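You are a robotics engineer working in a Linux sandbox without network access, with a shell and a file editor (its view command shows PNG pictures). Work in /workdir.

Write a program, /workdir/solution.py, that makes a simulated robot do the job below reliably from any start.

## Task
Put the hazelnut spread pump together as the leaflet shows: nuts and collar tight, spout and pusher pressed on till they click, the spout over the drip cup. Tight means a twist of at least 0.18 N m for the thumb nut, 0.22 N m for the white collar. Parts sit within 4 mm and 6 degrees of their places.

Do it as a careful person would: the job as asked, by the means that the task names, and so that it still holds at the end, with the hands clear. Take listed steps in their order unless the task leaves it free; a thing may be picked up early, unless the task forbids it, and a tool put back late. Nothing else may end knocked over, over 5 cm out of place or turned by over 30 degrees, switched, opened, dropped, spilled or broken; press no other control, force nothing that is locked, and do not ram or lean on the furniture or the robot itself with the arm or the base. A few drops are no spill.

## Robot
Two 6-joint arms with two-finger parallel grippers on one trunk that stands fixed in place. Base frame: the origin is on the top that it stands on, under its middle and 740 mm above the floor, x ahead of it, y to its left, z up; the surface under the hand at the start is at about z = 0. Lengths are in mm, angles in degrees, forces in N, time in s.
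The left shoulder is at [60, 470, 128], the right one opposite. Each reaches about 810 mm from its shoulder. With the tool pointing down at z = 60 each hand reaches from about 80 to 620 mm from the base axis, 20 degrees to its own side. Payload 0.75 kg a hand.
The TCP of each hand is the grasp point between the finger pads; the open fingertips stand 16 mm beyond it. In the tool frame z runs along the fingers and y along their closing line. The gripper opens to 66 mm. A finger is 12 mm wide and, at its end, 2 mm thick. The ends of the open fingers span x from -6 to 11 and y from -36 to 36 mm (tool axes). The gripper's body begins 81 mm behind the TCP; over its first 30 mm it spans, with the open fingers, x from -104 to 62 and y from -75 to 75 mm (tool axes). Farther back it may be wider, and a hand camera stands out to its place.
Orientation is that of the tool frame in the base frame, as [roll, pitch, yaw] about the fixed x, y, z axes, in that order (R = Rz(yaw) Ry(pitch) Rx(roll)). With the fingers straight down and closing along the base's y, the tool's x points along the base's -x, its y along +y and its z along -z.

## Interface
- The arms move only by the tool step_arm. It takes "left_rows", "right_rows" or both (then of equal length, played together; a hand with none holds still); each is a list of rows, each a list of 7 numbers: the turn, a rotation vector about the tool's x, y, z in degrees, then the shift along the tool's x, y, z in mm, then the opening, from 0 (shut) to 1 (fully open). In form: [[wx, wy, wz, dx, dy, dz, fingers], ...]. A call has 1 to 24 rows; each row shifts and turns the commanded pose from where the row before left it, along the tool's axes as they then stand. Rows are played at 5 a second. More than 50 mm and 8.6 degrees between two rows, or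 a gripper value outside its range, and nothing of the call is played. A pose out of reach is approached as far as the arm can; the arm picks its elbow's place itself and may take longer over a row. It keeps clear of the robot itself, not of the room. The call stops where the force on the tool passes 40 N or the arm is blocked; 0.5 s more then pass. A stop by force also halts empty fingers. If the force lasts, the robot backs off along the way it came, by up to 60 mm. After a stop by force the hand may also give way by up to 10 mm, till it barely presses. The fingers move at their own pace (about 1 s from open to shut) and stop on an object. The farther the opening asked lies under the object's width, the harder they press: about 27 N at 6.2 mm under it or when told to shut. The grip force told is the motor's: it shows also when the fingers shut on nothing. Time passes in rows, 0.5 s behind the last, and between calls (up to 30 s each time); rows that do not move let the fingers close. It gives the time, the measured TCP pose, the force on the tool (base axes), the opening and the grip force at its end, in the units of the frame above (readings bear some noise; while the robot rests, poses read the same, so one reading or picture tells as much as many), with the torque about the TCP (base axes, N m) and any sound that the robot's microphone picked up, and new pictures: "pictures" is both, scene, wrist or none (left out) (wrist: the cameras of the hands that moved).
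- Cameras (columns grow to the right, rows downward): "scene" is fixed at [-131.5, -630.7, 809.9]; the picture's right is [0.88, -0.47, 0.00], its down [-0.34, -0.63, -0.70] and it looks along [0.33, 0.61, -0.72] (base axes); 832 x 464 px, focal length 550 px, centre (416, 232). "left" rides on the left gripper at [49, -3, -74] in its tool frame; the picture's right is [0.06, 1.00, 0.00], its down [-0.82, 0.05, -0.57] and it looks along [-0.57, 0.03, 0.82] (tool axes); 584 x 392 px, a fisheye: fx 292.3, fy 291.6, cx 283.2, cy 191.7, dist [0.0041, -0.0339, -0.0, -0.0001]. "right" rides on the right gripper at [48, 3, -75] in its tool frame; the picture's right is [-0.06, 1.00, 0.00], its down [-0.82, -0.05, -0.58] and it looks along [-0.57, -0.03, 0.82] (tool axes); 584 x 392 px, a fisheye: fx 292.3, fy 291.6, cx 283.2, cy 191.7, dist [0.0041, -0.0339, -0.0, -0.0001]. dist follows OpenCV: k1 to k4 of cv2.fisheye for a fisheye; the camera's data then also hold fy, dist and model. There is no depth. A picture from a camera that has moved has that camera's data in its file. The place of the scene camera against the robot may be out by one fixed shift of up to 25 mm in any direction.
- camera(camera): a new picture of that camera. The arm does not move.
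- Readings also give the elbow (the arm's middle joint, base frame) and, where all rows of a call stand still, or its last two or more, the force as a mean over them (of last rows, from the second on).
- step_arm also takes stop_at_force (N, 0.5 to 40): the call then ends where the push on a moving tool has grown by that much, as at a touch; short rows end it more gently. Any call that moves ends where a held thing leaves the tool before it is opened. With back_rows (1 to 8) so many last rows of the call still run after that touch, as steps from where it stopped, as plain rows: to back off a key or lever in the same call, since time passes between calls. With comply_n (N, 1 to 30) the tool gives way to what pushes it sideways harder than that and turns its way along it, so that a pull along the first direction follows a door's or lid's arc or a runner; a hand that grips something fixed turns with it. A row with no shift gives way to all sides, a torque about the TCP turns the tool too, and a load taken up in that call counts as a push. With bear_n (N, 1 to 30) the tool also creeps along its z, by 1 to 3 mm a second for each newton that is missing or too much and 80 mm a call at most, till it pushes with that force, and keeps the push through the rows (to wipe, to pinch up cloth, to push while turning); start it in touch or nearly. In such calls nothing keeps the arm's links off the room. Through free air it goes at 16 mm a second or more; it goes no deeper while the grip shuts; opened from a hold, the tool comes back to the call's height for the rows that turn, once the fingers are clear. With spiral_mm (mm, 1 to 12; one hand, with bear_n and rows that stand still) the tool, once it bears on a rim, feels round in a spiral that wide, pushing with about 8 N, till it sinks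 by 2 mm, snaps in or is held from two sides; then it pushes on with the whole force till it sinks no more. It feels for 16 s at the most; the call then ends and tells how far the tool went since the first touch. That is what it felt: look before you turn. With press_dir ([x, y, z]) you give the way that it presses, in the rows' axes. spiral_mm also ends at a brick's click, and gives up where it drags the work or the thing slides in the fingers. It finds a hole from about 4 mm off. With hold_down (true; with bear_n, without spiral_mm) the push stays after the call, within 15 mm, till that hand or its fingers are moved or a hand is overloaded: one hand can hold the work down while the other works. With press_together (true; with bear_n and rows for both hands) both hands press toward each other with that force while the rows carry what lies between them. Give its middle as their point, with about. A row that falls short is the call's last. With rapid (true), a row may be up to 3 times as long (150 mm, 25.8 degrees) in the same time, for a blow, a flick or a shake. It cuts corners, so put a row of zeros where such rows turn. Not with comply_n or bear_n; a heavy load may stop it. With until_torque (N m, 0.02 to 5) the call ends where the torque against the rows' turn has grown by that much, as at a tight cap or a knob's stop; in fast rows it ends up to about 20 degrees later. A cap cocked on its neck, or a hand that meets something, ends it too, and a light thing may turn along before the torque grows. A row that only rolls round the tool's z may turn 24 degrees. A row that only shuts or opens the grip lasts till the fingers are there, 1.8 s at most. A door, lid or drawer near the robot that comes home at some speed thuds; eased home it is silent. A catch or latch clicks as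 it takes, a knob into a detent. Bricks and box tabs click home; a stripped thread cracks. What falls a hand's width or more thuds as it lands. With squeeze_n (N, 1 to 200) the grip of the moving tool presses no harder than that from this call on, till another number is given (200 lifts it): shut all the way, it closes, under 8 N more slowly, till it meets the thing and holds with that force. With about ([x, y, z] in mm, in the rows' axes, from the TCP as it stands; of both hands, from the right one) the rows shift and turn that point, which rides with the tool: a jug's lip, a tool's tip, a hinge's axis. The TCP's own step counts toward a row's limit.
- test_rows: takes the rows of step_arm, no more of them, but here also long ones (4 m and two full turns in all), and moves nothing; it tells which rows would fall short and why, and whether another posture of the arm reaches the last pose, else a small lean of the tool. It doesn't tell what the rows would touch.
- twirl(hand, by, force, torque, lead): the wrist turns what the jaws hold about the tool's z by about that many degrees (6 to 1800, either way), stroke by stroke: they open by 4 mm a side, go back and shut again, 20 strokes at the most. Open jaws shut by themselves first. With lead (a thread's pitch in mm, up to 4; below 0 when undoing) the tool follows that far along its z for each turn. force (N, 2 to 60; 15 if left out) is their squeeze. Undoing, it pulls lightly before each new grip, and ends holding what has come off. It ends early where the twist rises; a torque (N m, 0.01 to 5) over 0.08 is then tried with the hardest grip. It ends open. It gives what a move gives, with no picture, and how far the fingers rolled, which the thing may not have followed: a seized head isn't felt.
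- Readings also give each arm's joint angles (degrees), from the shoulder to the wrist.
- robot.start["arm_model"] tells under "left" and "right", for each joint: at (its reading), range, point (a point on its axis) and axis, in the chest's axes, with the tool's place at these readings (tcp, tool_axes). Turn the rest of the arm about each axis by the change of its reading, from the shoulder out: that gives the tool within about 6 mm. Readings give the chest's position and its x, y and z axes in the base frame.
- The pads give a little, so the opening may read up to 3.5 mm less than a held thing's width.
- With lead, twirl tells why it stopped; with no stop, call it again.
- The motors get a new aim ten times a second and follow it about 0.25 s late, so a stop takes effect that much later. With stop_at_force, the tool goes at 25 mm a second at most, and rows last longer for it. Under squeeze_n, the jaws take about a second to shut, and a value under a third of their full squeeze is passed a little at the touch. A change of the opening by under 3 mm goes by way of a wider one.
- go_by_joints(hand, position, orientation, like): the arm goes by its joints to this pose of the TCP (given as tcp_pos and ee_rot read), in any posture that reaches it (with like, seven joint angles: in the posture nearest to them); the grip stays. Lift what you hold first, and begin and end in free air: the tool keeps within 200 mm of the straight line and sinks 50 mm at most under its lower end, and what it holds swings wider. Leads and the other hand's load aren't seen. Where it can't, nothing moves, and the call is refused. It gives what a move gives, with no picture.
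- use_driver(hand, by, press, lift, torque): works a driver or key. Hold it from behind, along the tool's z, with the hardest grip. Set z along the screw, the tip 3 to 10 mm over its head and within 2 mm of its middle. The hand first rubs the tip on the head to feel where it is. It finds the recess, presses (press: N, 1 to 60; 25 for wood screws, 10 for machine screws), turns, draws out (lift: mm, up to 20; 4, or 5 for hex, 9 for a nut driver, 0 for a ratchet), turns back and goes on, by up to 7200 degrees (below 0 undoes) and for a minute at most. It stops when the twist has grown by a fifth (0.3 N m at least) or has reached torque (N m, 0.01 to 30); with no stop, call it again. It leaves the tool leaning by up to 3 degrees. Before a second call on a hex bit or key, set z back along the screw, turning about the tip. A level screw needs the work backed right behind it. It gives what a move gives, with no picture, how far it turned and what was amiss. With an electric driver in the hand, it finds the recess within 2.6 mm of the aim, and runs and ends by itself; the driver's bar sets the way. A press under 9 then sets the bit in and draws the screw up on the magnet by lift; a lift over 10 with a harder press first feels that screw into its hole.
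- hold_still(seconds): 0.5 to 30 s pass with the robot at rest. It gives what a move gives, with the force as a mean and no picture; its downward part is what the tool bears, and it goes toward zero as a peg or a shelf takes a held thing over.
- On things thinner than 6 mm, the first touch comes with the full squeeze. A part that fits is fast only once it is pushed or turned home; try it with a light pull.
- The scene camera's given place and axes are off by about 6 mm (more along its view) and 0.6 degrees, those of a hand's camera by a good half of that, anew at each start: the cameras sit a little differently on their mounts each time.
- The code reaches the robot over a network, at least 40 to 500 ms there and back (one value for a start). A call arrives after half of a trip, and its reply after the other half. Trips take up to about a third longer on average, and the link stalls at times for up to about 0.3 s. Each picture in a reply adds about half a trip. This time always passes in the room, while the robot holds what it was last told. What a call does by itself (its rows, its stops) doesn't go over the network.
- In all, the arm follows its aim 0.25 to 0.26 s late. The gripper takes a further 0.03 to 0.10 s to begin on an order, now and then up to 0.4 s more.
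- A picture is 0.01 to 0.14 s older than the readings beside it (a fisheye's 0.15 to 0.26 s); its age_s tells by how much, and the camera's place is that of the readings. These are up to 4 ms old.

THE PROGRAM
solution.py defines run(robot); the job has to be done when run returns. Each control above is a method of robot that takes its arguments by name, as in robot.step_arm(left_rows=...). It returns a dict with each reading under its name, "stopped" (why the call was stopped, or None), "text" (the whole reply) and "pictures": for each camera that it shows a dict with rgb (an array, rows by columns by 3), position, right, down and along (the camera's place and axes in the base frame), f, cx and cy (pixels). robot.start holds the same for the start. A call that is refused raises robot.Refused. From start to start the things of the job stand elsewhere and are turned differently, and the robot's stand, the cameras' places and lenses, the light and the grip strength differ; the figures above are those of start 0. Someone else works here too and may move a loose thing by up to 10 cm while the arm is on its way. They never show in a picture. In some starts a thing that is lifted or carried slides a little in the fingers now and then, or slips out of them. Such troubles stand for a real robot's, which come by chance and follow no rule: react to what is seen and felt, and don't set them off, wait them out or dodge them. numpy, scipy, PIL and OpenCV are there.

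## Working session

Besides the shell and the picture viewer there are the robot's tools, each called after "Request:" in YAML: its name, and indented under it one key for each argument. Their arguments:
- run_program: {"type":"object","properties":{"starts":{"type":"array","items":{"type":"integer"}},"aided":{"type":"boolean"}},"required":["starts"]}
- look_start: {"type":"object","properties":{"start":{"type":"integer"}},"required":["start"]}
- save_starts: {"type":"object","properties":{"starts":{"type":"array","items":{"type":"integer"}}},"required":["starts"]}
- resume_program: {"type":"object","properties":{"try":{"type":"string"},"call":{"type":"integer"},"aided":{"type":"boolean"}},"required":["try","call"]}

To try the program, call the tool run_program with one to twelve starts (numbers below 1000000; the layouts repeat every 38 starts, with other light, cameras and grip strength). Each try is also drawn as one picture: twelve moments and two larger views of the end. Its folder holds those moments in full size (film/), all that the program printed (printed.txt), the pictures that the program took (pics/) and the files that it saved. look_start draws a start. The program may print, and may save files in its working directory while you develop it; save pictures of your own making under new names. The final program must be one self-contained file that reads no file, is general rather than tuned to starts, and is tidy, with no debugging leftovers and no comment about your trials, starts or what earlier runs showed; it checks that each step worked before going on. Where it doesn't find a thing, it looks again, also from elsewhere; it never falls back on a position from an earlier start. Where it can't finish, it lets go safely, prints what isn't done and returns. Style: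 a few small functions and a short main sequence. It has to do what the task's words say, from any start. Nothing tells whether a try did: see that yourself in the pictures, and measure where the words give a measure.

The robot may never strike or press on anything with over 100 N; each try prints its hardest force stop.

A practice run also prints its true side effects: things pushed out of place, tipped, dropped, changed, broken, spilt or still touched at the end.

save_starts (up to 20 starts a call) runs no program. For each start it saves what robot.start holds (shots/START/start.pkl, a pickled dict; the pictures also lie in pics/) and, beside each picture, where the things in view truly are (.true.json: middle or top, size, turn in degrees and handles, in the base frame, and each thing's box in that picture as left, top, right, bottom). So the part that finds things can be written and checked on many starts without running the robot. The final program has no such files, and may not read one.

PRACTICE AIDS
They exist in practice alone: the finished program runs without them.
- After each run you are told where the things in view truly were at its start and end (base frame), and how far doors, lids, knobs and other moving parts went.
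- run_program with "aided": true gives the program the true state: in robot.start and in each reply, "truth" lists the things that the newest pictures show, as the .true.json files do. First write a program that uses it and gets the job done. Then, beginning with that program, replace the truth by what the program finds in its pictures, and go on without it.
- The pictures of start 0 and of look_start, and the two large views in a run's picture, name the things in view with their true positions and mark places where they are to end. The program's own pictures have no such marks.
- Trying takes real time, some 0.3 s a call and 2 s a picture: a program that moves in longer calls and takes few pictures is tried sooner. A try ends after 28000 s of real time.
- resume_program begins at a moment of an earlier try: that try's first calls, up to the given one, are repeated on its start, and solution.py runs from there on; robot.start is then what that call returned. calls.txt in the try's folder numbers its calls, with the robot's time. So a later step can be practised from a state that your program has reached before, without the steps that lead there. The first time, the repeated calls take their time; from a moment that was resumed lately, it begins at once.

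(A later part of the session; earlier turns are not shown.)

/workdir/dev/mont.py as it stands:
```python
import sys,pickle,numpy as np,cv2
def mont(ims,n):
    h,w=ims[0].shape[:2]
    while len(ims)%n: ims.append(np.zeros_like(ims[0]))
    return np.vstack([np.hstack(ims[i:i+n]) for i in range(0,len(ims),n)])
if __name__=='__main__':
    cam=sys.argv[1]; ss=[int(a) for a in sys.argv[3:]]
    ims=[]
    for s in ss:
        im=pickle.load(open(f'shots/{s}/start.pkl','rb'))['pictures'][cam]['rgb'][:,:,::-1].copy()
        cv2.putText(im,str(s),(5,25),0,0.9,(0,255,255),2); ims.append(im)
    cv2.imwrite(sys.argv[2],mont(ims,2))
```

Request:
run_program:
  starts: [156,161,179,186,158,155,188,171,189,162,177,181]
  aided: true

```text
start 156: the program ran to its end; ended at 1554 s after 839 calls; force stops 0; side effects: none; picture: runs/035_start156/film.png
truly, at the start (base frame, mm): pump housing middle [353.0, -25.0, 64.0], turned -90.0 degrees; yellow liner middle [409.0, 229.0, 47.0], turned -99.0 degrees; pump cover middle [192.0, 295.0, 12.0], turned -63.0 degrees; white barrel middle [513.0, -119.0, 61.0], turned -71.0 degrees; valve ball middle [418.0, -353.0, 35.0], turned -83.0 degrees; return spring middle [218.0, -419.0, 35.0], turned 115.0 degrees; blue piston middle [577.0, -151.0, 46.0], turned 44.0 degrees; red portion ring middle [292.0, -225.0, 8.0], turned -142.0 degrees; drip cup middle [445.0, 352.0, 9.0], turned 38.0 degrees; thumb nut middle [460.0, 103.0, 8.0], turned 153.0 degrees; thumb nut middle [330.0, 430.0, 8.0], turned -91.0 degrees; white collar middle [527.0, 18.0, 14.0], turned -119.0 degrees; steel spout middle [133.0, -58.0, 18.0], turned 60.0 degrees; brown pusher middle [218.0, -298.0, 11.0], turned 144.0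 degrees; draining block middle [406.0, -261.0, 14.0], turned -83.0 degrees; pump leaflet middle [650.0, 310.0, 133.0], turned -96.0 degrees
truly, at the end (base frame, mm): pump housing middle [353.0, -25.0, 64.0], turned -90.0 degrees; pump cover middle [390.0, -26.0, 119.0], turned 89.0 degrees; white barrel middle [391.0, -27.0, 84.0], turned -61.0 degrees; valve ball middle [391.0, -27.0, 37.0], turned -43.0 degrees; return spring middle [391.0, -26.0, 64.0], turned 23.0 degrees; blue piston middle [390.0, -26.0, 145.0], turned 69.0 degrees; red portion ring middle [389.0, -26.0, 157.0], turned -140.0 degrees; drip cup middle [289.0, -26.0, 16.0], turned -90.0 degrees; thumb nut middle [390.0, -97.0, 121.0], turned 135.0 degrees; thumb nut middle [390.0, 47.0, 121.0], turned -155.0 degrees; white collar middle [390.0, -26.0, 135.0], turned -111.0 degrees; steel spout middle [340.0, -26.0, 194.0], turned -90.0 degrees; brown pusher middle [388.0, -26.0, 213.0], turned 93.0 degrees; draining block middle [406.0, -261.0, 14.0], turned -83.0 degrees
drip 110 | line 75 | cove 82 | thum 206 | thum 210 | barr 97 | ball 61 | spri 77 | pist 71 | coll 216 | port 70 | spou 91 | push 69 | sim 1553 real 2628 cpu 152 rss 317

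start 161: the program ran to its end; ended at 1583 s after 1017 calls; force stops 0; side effects: none; picture: runs/035_start161/film.png
truly, at the start (base frame, mm): pump housing middle [255.0, 30.0, 64.0], turned -91.0 degrees; yellow liner middle [340.0, 190.0, 47.0], turned 0.0 degrees; pump cover middle [105.0, 237.0, 12.0], turned 161.0 degrees; white barrel middle [496.0, -345.0, 61.0], turned 161.0 degrees; valve ball middle [345.0, -323.0, 35.0], turned -90.0 degrees; return spring middle [105.0, -38.0, 35.0], turned 127.0 degrees; blue piston middle [421.0, -98.0, 46.0], turned 82.0 degrees; red portion ring middle [113.0, -365.0, 8.0], turned -60.0 degrees; drip cup middle [318.0, 314.0, 9.0], turned -51.0 degrees; thumb nut middle [220.0, 367.0, 8.0], turned -3.0 degrees; thumb nut middle [294.0, 462.0, 8.0], turned 163.0 degrees; white collar middle [207.0, -175.0, 14.0], turned 160.0 degrees; steel spout middle [49.0, -264.0, 18.0], turned -85.0 degrees; brown pusher middle [224.0, -300.0, 11.0], turned -138.0 degrees; draining block middle [345.0, -230.0, 14.0], turned -90.0 degrees; pump leaflet middle [533.0, 332.0, 133.0], turned -92.0 degrees
truly, at the end (base frame, mm): pump housing middle [255.0, 30.0, 64.0], turned -91.0 degrees; yellow liner middle [292.0, 29.0, 60.0], turned -11.0 degrees; pump cover middle [293.0, 29.0, 119.0], turned -91.0 degrees; blue piston middle [292.0, 29.0, 145.0], turned 100.0 degrees; red portion ring middle [291.0, 28.0, 157.0], turned 19.0 degrees; drip cup middle [191.0, 31.0, 16.0], turned -91.0 degrees; thumb nut middle [293.0, 102.0, 121.0], turned -27.0 degrees; thumb nut middle [291.0, -42.0, 121.0], turned 95.0 degrees; white collar middle [293.0, 29.0, 135.0], turned 157.0 degrees; steel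 spout middle [241.0, 28.0, 194.0], turned -89.0 degrees; brown pusher middle [289.0, 29.0, 213.0], turned -178.0 degrees; draining block middle [345.0, -230.0, 14.0], turned -90.0 degrees; pump leaflet middle [533.0, 332.0, 133.0], turned -92.0 degrees
Trouble: the arm comes too near the robot itself
drip 88 | line 58 | cove 63 | thum 194 | thum 182 | barr 128 | ball 46 | spri 74 | pist 68 | coll 129 | port 255 | spou 121 | push 79 | sim 1583 real 2854 cpu 189 rss 317

start 179: the program ran to its end; ended at 2279 s after 1320 calls; force stops 0; side effects: none; picture: runs/035_start179/film.png
truly, at the start (base frame, mm): pump housing middle [309.0, 99.0, 64.0], turned -90.0 degrees; yellow liner middle [474.0, 445.0, 47.0], turned 40.0 degrees; pump cover middle [320.0, 330.0, 12.0], turned -82.0 degrees; white barrel middle [212.0, -314.0, 61.0], turned 148.0 degrees; valve ball middle [445.0, -273.0, 35.0], turned -90.0 degrees; return spring middle [166.0, 23.0, 35.0], turned -60.0 degrees; blue piston middle [338.0, -131.0, 46.0], turned 71.0 degrees; red portion ring middle [621.0, -24.0, 8.0], turned -169.0 degrees; drip cup middle [459.0, 306.0, 9.0], turned 56.0 degrees; thumb nut middle [125.0, 358.0, 8.0], turned 161.0 degrees; thumb nut middle [365.0, 530.0, 8.0], turned -139.0 degrees; white collar middle [512.0, -10.0, 14.0], turned -91.0 degrees; steel spout middle [245.0, -166.0, 18.0], turned 168.0 degrees; brown pusher middle [568.0, -220.0, 11.0], turned 104.0 degrees; draining block middle [445.0, -180.0, 14.0], turned -90.0 degrees
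truly, at the end (base frame, mm): pump housing middle [309.0, 99.0, 64.0], turned -90.0 degrees; yellow liner middle [347.0, 98.0, 60.0], turned -5.0 degrees; pump cover middle [346.0, 98.0, 119.0], turned -91.0 degrees; blue piston middle [346.0, 98.0, 145.0], turned 81.0 degrees; red portion ring middle [621.0, -24.0, 8.0], turned -169.0 degrees; drip cup middle [245.0, 99.0, 16.0], turned 90.0 degrees; thumb nut middle [347.0, 171.0, 121.0], turned -3.0 degrees; thumb nut middle [346.0, 27.0, 121.0], turned 130.0 degrees; white collar middle [346.0, 98.0, 135.0], turned -102.0 degrees; steel spout middle [297.0, 100.0, 195.0], turned -92.0 degrees; brown pusher middle [346.0, 98.0, 213.0], turned 124.0 degrees
Trouble: the drip cup does not go in
Trouble: the portion ring is not where it was
Trouble: the portion ring is not where it was
Trouble: the portion ring is not where it was
Trouble: the portion ring is not where it was
Trouble: the portion ring is not where it was
drip 402 | line 76 | cove 64 | thum 197 | thum 279 | barr 108 | ball 48 | spri 73 | pist 67 | coll 140 | port FAIL 544 | spou 74 | push 92 | sim 2279 real 3560 cpu 244 rss 317

start 186: the program ran to its end; ended at 1379 s after 909 calls; force stops 0; side effects: none; picture: runs/035_start186/film.png
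truly, at the start (base frame, mm): pump housing middle [353.0, -25.0, 64.0], turned -90.0 degrees; yellow liner middle [264.0, 267.0, 47.0], turned -179.0 degrees; pump cover middle [434.0, 220.0, 12.0], turned -132.0 degrees; white barrel middle [578.0, -457.0, 61.0], turned -172.0 degrees; valve ball middle [527.0, -318.0, 35.0], turned -118.0 degrees; return spring middle [280.0, -236.0, 35.0], turned 137.0 degrees; blue piston middle [410.0, -186.0, 46.0], turned -79.0 degrees; red portion ring middle [498.0, -71.0, 8.0], turned 154.0 degrees; drip cup middle [410.0, 374.0, 9.0], turned 97.0 degrees; thumb nut middle [288.0, 404.0, 8.0], turned 155.0 degrees; thumb nut middle [140.0, 369.0, 8.0], turned -175.0 degrees; white collar middle [361.0, -479.0, 14.0], turned -19.0 degrees; steel spout middle [332.0, -243.0, 18.0], turned -3.0 degrees; brown pusher middle [190.0, -331.0, 11.0], turned -116.0 degrees; draining block middle [571.0, -236.0, 14.0], turned -118.0 degrees; pump leaflet middle [662.0, 228.0, 133.0], turned -85.0 degrees
truly, at the end (base frame, mm): pump housing middle [353.0, -25.0, 64.0], turned -90.0 degrees; yellow liner middle [390.0, -26.0, 60.0], turned 141.0 degrees; pump cover middle [390.0, -26.0, 119.0], turned -91.0 degrees; return spring middle [389.0, -25.0, 64.0], turned 153.0 degrees; red portion ring middle [390.0, -26.0, 157.0], turned 94.0 degrees; drip cup middle [289.0, -25.0, 16.0], turned 89.0 degrees; thumb nut middle [390.0, -97.0, 121.0], turned -29.0 degrees; thumb nut middle [390.0, 47.0, 121.0], turned -142.0 degrees; white collar middle [390.0, -26.0, 135.0], turned 31.0 degrees; steel spout middle [341.0, -25.0, 195.0], turned -91.0 degrees; brown pusher middle [389.0, -26.0, 213.0], turned 123.0 degrees
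drip 85 | line 74 | cove 63 | thum 262 | thum 224 | barr 83 | ball 51 | spri 60 | pist 59 | coll 128 | port 64 | spou 70 | push 63 | sim 1379 real 2499 cpu 149 rss 317

start 158: the program ran to its end; ended at 2274 s after 1152 calls; force stops 0; side effects: none; picture: runs/035_start158/film.png
truly, at the start (base frame, mm): pump housing middle [368.0, -40.0, 64.0], turned -83.0 degrees; yellow liner middle [450.0, 154.0, 47.0], turned -109.0 degrees; pump cover middle [141.0, 195.0, 12.0], turned 81.0 degrees; white barrel middle [589.0, 13.0, 61.0], turned -105.0 degrees; return spring middle [309.0, -410.0, 35.0], turned -103.0 degrees; blue piston middle [119.0, -95.0, 46.0], turned -120.0 degrees; red portion ring middle [150.0, -370.0, 8.0], turned -48.0 degrees; drip cup middle [292.0, 344.0, 9.0], turned -78.0 degrees; thumb nut middle [164.0, 326.0, 8.0], turned 126.0 degrees; thumb nut middle [425.0, 334.0, 8.0], turned -23.0 degrees; white collar middle [382.0, -284.0, 14.0], turned 89.0 degrees; steel spout middle [604.0, -88.0, 18.0], turned 147.0 degrees; brown pusher middle [186.0, -65.0, 11.0], turned 96.0 degrees; draining block middle [506.0, -294.0, 14.0], turned -96.0 degrees; pump leaflet middle [668.0, 313.0, 133.0], turned -92.0 degrees
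truly, at the end (base frame, mm): pump housing middle [368.0, -40.0, 64.0], turned -84.0 degrees; yellow liner middle [405.0, -37.0, 60.0], turned -105.0 degrees; pump cover middle [405.0, -37.0, 119.0], turned 96.0 degrees; blue piston middle [404.0, -37.0, 145.0], turned -143.0 degrees; red portion ring middle [404.0, -36.0, 157.0], turned 108.0 degrees; drip cup middle [303.0, -47.0, 16.0], turned -84.0 degrees; thumb nut middle [397.0, 36.0, 121.0], turned -116.0 degrees; thumb nut middle [413.0, -107.0, 121.0], turned 19.0 degrees; white collar middle [405.0, -37.0, 135.0], turned 107.0 degrees; steel spout middle [356.0, -42.0, 195.0], turned -84.0 degrees; brown pusher middle [403.0, -37.0, 213.0], turned 82.0 degrees; draining block middle [505.0, -294.0, 14.0], turned -96.0 degrees
Trouble: the cover is not where it was
Trouble: the barrel does not go in
Trouble: stopped in row 7 (right hand): the held thing left the tool; the commanded pose is now the measured one
drip 104 | line 74 | cove 231 | thum 243 | thum 243 | barr 395 | ball 58 | spri 79 | pist 78 | coll 166 | port 94 | spou 308 | push 76 | sim 2274 real 3534 cpu 204 rss 317

start 155: the program ran to its end; ended at 1342 s after 832 calls; force stops 0; side effects: none; picture: runs/035_start155/film.png
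truly, at the start (base frame, mm): pump housing middle [164.0, -59.0, 64.0], turned 179.0 degrees; yellow liner middle [352.0, 113.0, 47.0], turned -148.0 degrees; pump cover middle [104.0, 160.0, 12.0], turned -127.0 degrees; white barrel middle [324.0, -50.0, 61.0], turned -49.0 degrees; valve ball middle [345.0, -423.0, 35.0], turned -90.0 degrees; return spring middle [485.0, -359.0, 35.0], turned -136.0 degrees; blue piston middle [390.0, 4.0, 46.0], turned 91.0 degrees; red portion ring middle [189.0, -512.0, 8.0], turned -62.0 degrees; drip cup middle [190.0, 340.0, 9.0], turned 135.0 degrees; thumb nut middle [235.0, 241.0, 8.0], turned 81.0 degrees; thumb nut middle [300.0, 249.0, 8.0], turned -73.0 degrees; white collar middle [257.0, -237.0, 14.0], turned 129.0 degrees; steel spout middle [132.0, -254.0, 18.0], turned -91.0 degrees; brown pusher middle [176.0, -366.0, 11.0], turned 127.0 degrees; draining block middle [345.0, -330.0, 14.0], turned -90.0 degrees; pump leaflet middle [589.0, 215.0, 133.0], turned -90.0 degrees
truly, at the end (base frame, mm): pump housing middle [164.0, -59.0, 64.0], turned 179.0 degrees; yellow liner middle [163.0, -95.0, 60.0], turned -133.0 degrees; pump cover middle [164.0, -96.0, 119.0], turned 179.0 degrees; white barrel middle [163.0, -97.0, 84.0], turned -10.0 degrees; valve ball middle [164.0, -98.0, 37.0], turned -21.0 degrees; blue piston middle [163.0, -96.0, 145.0], turned 109.0 degrees; red portion ring middle [163.0, -95.0, 157.0], turned -102.0 degrees; drip cup middle [164.0, 6.0, 16.0], turned 179.0 degrees; thumb nut middle [91.0, -94.0, 121.0], turned 28.0 degrees; thumb nut middle [235.0, -97.0, 121.0], turned -141.0 degrees; white collar middle [164.0, -96.0, 135.0], turned 113.0 degrees; steel spout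 middle [165.0, -45.0, 194.0], turned 178.0 degrees; brown pusher middle [163.0, -93.0, 213.0], turned -165.0 degrees; draining block middle [345.0, -330.0, 14.0], turned -90.0 degrees
drip 93 | line 67 | cove 68 | thum 192 | thum 198 | barr 70 | ball 47 | spri 63 | pist 58 | coll 131 | port 126 | spou 66 | push 62 | sim 1342 real 2530 cpu 156 rss 317

start 188: the program ran to its end; ended at 1365 s after 842 calls; force stops 0; side effects: none; picture: runs/035_start188/film.png
truly, at the start (base frame, mm): pump housing middle [223.0, 39.0, 64.0], turned 165.0 degrees; yellow liner middle [417.0, 177.0, 47.0], turned -165.0 degrees; pump cover middle [270.0, 312.0, 12.0], turned 81.0 degrees; white barrel middle [413.0, 33.0, 61.0], turned -67.0 degrees; valve ball middle [395.0, -279.0, 35.0], turned -94.0 degrees; return spring middle [502.0, -26.0, 35.0], turned -73.0 degrees; blue piston middle [492.0, -224.0, 46.0], turned -59.0 degrees; red portion ring middle [271.0, -223.0, 8.0], turned 5.0 degrees; drip cup middle [346.0, 456.0, 9.0], turned -169.0 degrees; thumb nut middle [103.0, 202.0, 8.0], turned 168.0 degrees; thumb nut middle [159.0, 373.0, 8.0], turned 66.0 degrees; white collar middle [202.0, -196.0, 14.0], turned 28.0 degrees; steel spout middle [553.0, -128.0, 18.0], turned 19.0 degrees; brown pusher middle [282.0, -134.0, 11.0], turned 114.0 degrees; draining block middle [402.0, -186.0, 14.0], turned -94.0 degrees; pump leaflet middle [631.0, 336.0, 133.0], turned -91.0 degrees
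truly, at the end (base frame, mm): pump housing middle [223.0, 39.0, 64.0], turned 165.0 degrees; yellow liner middle [214.0, 3.0, 60.0], turned 177.0 degrees; pump cover middle [212.0, 3.0, 119.0], turned -15.0 degrees; red portion ring middle [212.0, 3.0, 157.0], turned 31.0 degrees; drip cup middle [239.0, 101.0, 16.0], turned 165.0 degrees; thumb nut middle [143.0, 22.0, 121.0], turned 158.0 degrees; thumb nut middle [282.0, -15.0, 121.0], turned 161.0 degrees; white collar middle [212.0, 3.0, 135.0], turned 22.0 degrees; steel spout middle [226.0, 51.0, 194.0], turned 164.0 degrees; brown pusher middle [213.0, 5.0, 213.0], turned 129.0 degrees; draining block middle [401.0, -186.0, 14.0], turned -94.0 degrees
drip 88 | line 63 | cove 57 | thum 178 | thum 224 | barr 76 | ball 56 | spri 62 | pist 66 | coll 139 | port 76 | spou 97 | push 77 | sim 1365 real 2467 cpu 142 rss 317

start 171: the program ran to its end; ended at 1433 s after 834 calls; force stops 0; side effects: none; picture: runs/035_start171/film.png
truly, at the start (base frame, mm): pump housing middle [235.0, 34.0, 64.0], turned 173.0 degrees; yellow liner middle [414.0, 152.0, 47.0], turned -82.0 degrees; pump cover middle [20.0, 254.0, 12.0], turned -103.0 degrees; white barrel middle [503.0, -197.0, 61.0], turned 159.0 degrees; valve ball middle [345.0, -423.0, 35.0], turned -90.0 degrees; return spring middle [245.0, -206.0, 11.0], turned 172.0 degrees; blue piston middle [220.0, -311.0, 46.0], turned 13.0 degrees; red portion ring middle [382.0, -105.0, 8.0], turned 56.0 degrees; drip cup middle [230.0, 385.0, 9.0], turned -41.0 degrees; thumb nut middle [124.0, 187.0, 8.0], turned -121.0 degrees; thumb nut middle [231.0, 259.0, 8.0], turned 94.0 degrees; white collar middle [249.0, -477.0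, 14.0], turned 45.0 degrees; steel spout middle [235.0, -155.0, 18.0], turned 72.0 degrees; brown pusher middle [451.0, -311.0, 11.0], turned 75.0 degrees; draining block middle [345.0, -330.0, 14.0], turned -90.0 degrees; pump leaflet middle [581.0, 219.0, 133.0], turned -90.0 degrees
truly, at the end (base frame, mm): pump housing middle [235.0, 34.0, 64.0], turned 174.0 degrees; yellow liner middle [231.0, -3.0, 60.0], turned -91.0 degrees; pump cover middle [231.0, -3.0, 119.0], turned -6.0 degrees; red portion ring middle [231.0, -2.0, 157.0], turned 22.0 degrees; drip cup middle [242.0, 99.0, 16.0], turned -8.0 degrees; thumb nut middle [303.0, -10.0, 121.0], turned 174.0 degrees; thumb nut middle [159.0, 5.0, 121.0], turned 47.0 degrees; white collar middle [231.0, -3.0, 135.0], turned 78.0 degrees; steel spout middle [237.0, 46.0, 195.0], turned 173.0 degrees; brown pusher middle [231.0, -2.0, 213.0], turned 129.0 degrees; draining block middle [345.0, -330.0, 14.0], turned -90.0 degrees
drip 97 | line 70 | cove 70 | thum 187 | thum 186 | barr 83 | ball 50 | spri 106 | pist 70 | coll 168 | port 71 | spou 82 | push 84 | sim 1433 real 2572 cpu 158 rss 317

start 189: the program ran to its end; ended at 1401 s after 914 calls; force stops 0; side effects: none; picture: runs/035_start189/film.png
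truly, at the start (base frame, mm): pump housing middle [243.0, 28.0, 64.0], turned -139.0 degrees; yellow liner middle [492.0, 9.0, 47.0], turned 166.0 degrees; pump cover middle [147.0, 284.0, 12.0], turned 166.0 degrees; white barrel middle [369.0, -156.0, 61.0], turned -172.0 degrees; valve ball middle [452.0, -305.0, 35.0], turned -90.0 degrees; return spring middle [333.0, 208.0, 35.0], turned -137.0 degrees; blue piston middle [559.0, -310.0, 10.0], turned 103.0 degrees; red portion ring middle [202.0, -156.0, 8.0], turned 77.0 degrees; drip cup middle [213.0, 509.0, 9.0], turned 19.0 degrees; thumb nut middle [466.0, 226.0, 8.0], turned 176.0 degrees; thumb nut middle [444.0, 409.0, 8.0], turned -62.0 degrees; white collar middle [635.0, -74.0, 14.0], turned -59.0 degrees; steel spout middle [349.0, -347.0, 18.0], turned 51.0 degrees; brown pusher middle [294.0, -189.0, 11.0], turned -166.0 degrees; draining block middle [452.0, -212.0, 14.0], turned -90.0 degrees
truly, at the end (base frame, mm): pump housing middle [243.0, 28.0, 64.0], turned -140.0 degrees; yellow liner middle [267.0, -1.0, 60.0], turned 102.0 degrees; pump cover middle [267.0, -1.0, 119.0], turned -140.0 degrees; red portion ring middle [266.0, 0.0, 157.0], turned 118.0 degrees; drip cup middle [203.0, 78.0, 16.0], turned -140.0 degrees; thumb nut middle [322.0, 46.0, 121.0], turned 134.0 degrees; thumb nut middle [212.0, -47.0, 121.0], turned -172.0 degrees; white collar middle [267.0, -1.0, 135.0], turned -39.0 degrees; steel spout middle [236.0, 38.0, 195.0], turned -141.0 degrees; brown pusher middle [266.0, 1.0, 213.0], turned -155.0 degrees; draining block middle [451.0, -213.0, 14.0], turned -90.0 degrees
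drip 96 | line 65 | cove 60 | thum 206 | thum 174 | barr 94 | ball 46 | spri 82 | pist 110 | coll 141 | port 66 | spou 98 | push 65 | sim 1401 real 2522 cpu 152 rss 317

start 162: the program ran to its end; ended at 2302 s after 1344 calls; force stops 0; side effects: none; picture: runs/035_start162/film.png
truly, at the start (base frame, mm): pump housing middle [463.0, 84.0, 64.0], turned -87.0 degrees; yellow liner middle [493.0, 271.0, 47.0], turned 83.0 degrees; pump cover middle [146.0, 184.0, 12.0], turned -20.0 degrees; white barrel middle [300.0, 78.0, 61.0], turned -23.0 degrees; valve ball middle [449.0, -290.0, 35.0], turned -90.0 degrees; return spring middle [324.0, -5.0, 35.0], turned 130.0 degrees; blue piston middle [331.0, -70.0, 46.0], turned 71.0 degrees; red portion ring middle [180.0, -294.0, 8.0], turned -104.0 degrees; drip cup middle [332.0, 522.0, 9.0], turned -163.0 degrees; thumb nut middle [186.0, 391.0, 8.0], turned -107.0 degrees; thumb nut middle [457.0, 376.0, 8.0], turned -131.0 degrees; white collar middle [127.0, -106.0, 14.0], turned -121.0 degrees; steel spout middle [627.0, -188.0, 18.0], turned 21.0 degrees; brown pusher middle [225.0, -99.0, 11.0], turned 139.0 degrees; draining block middle [449.0, -197.0, 14.0], turned -90.0 degrees
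truly, at the end (base frame, mm): pump housing middle [463.0, 85.0, 64.0], turned -87.0 degrees; yellow liner middle [500.0, 85.0, 60.0], turned 50.0 degrees; pump cover middle [500.0, 85.0, 119.0], turned 93.0 degrees; blue piston middle [499.0, 85.0, 145.0], turned 95.0 degrees; red portion ring middle [499.0, 85.0, 157.0], turned -35.0 degrees; drip cup middle [396.0, 83.0, 16.0], turned -88.0 degrees; thumb nut middle [497.0, 158.0, 121.0], turned 71.0 degrees; thumb nut middle [503.0, 14.0, 121.0], turned 144.0 degrees; white collar middle [500.0, 85.0, 135.0], turned -146.0 degrees; steel spout middle [450.0, 81.0, 195.0], turned -85.0 degrees; brown pusher middle [498.0, 85.0, 213.0], turned 171.0 degrees; pump leaflet middle [685.0, 331.0, 133.0], turned -91.0 degrees; draining block middle [449.0, -197.0, 14.0], turned -90.0 degrees
drip 114 | line 75 | cove 84 | thum 798 | thum 229 | barr 82 | ball 69 | spri 82 | pist 71 | coll 227 | port 128 | spou 154 | TIME UP | sim 2302 real 3878 cpu 150 rss 317

start 177: the program ran to its end; ended at 1735 s after 1075 calls; force stops 0; side effects: none; picture: runs/035_start177/film.png
truly, at the start (base frame, mm): pump housing middle [403.0, -58.0, 64.0], turned -2.0 degrees; yellow liner middle [436.0, 300.0, 47.0], turned 153.0 degrees; pump cover middle [249.0, 160.0, 12.0], turned -94.0 degrees; white barrel middle [379.0, 143.0, 61.0], turned -177.0 degrees; valve ball middle [398.0, -467.0, 35.0], turned -69.0 degrees; return spring middle [209.0, -402.0, 35.0], turned 153.0 degrees; blue piston middle [355.0, -223.0, 46.0], turned -74.0 degrees; red portion ring middle [271.0, -162.0, 8.0], turned 89.0 degrees; drip cup middle [77.0, 105.0, 9.0], turned 30.0 degrees; thumb nut middle [161.0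, 314.0, 8.0], turned -17.0 degrees; thumb nut middle [328.0, 402.0, 8.0], turned 94.0 degrees; white collar middle [516.0, -316.0, 14.0], turned -133.0 degrees; steel spout middle [179.0, -186.0, 18.0], turned -77.0 degrees; brown pusher middle [43.0, -248.0, 11.0], turned 97.0 degrees; pump leaflet middle [626.0, 139.0, 133.0], turned -90.0 degrees; draining block middle [366.0, -380.0, 14.0], turned -69.0 degrees
truly, at the end (base frame, mm): pump housing middle [403.0, -58.0, 64.0], turned -2.0 degrees; yellow liner middle [405.0, -22.0, 60.0], turned 152.0 degrees; pump cover middle [405.0, -22.0, 119.0], turned -2.0 degrees; white barrel middle [404.0, -22.0, 84.0], turned 177.0 degrees; return spring middle [403.0, -21.0, 64.0], turned -64.0 degrees; blue piston middle [404.0, -23.0, 145.0], turned -63.0 degrees; red portion ring middle [405.0, -23.0, 157.0], turned 98.0 degrees; drip cup middle [399.0, -125.0, 16.0], turned -3.0 degrees; thumb nut middle [332.0, -19.0, 121.0], turned -171.0 degrees; thumb nut middle [476.0, -24.0, 121.0], turned -42.0 degrees; white collar middle [405.0, -22.0, 135.0], turned -130.0 degrees; steel spout middle [404.0, -72.0, 194.0], turned 0.0 degrees; brown pusher middle [405.0, -25.0, 213.0], turned 116.0 degrees; draining block middle [365.0, -380.0, 14.0], turned -70.0 degrees
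Trouble: the cover is not where it was
drip 100 | line 71 | cove 222 | thum 325 | thum 228 | barr 103 | ball 57 | spri 68 | pist 61 | coll 152 | port 63 | spou 117 | push 69 | sim 1735 real 2980 cpu 159 rss 317

start 181: the program ran to its end; ended at 1733 s after 1197 calls; force stops 0; side effects: none; picture: runs/035_start181/film.png
truly, at the start (base frame, mm): pump housing middle [445.0, 95.0, 64.0], turned -79.0 degrees; yellow liner middle [419.0, 326.0, 47.0], turned -6.0 degrees; pump cover middle [205.0, 286.0, 12.0], turned -64.0 degrees; white barrel middle [135.0, -213.0, 61.0], turned 134.0 degrees; valve ball middle [443.0, -296.0, 35.0], turned -91.0 degrees; return spring middle [660.0, -94.0, 35.0], turned 66.0 degrees; blue piston middle [574.0, -163.0, 46.0], turned 58.0 degrees; red portion ring middle [267.0, -326.0, 8.0], turned -150.0 degrees; drip cup middle [422.0, 473.0, 9.0], turned 64.0 degrees; thumb nut middle [305.0, 575.0, 8.0], turned 63.0 degrees; thumb nut middle [293.0, 457.0, 8.0], turned 8.0 degrees; white collar middle [305.0, -77.0, 14.0], turned 21.0 degrees; steel spout middle [358.0, -210.0, 18.0], turned -2.0 degrees; brown pusher middle [169.0, 102.0, 11.0], turned -136.0 degrees; draining block middle [444.0, -203.0, 14.0], turned -91.0 degrees
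truly, at the end (base frame, mm): pump housing middle [445.0, 96.0, 64.0], turned -80.0 degrees; yellow liner middle [482.0, 102.0, 60.0], turned -64.0 degrees; pump cover middle [481.0, 102.0, 119.0], turned -80.0 degrees; red portion ring middle [479.0, 102.0, 157.0], turned -76.0 degrees; drip cup middle [382.0, 86.0, 16.0], turned -80.0 degrees; thumb nut middle [495.0, 31.0, 121.0], turned -35.0 degrees; thumb nut middle [469.0, 173.0, 121.0], turned -44.0 degrees; white collar middle [481.0, 102.0, 135.0], turned 41.0 degrees; steel spout middle [431.0, 92.0, 194.0], turned -78.0 degrees; brown pusher middle [478.0, 102.0, 213.0], turned -106.0 degrees; draining block middle [444.0, -203.0, 14.0], turned -91.0 degrees
drip 157 | line 55 | cove 59 | thum 417 | thum 181 | barr 68 | ball 57 | spri 102 | pist 110 | coll 146 | port 108 | spou 119 | push 59 | sim 1733 real 3079 cpu 146 rss 317
```

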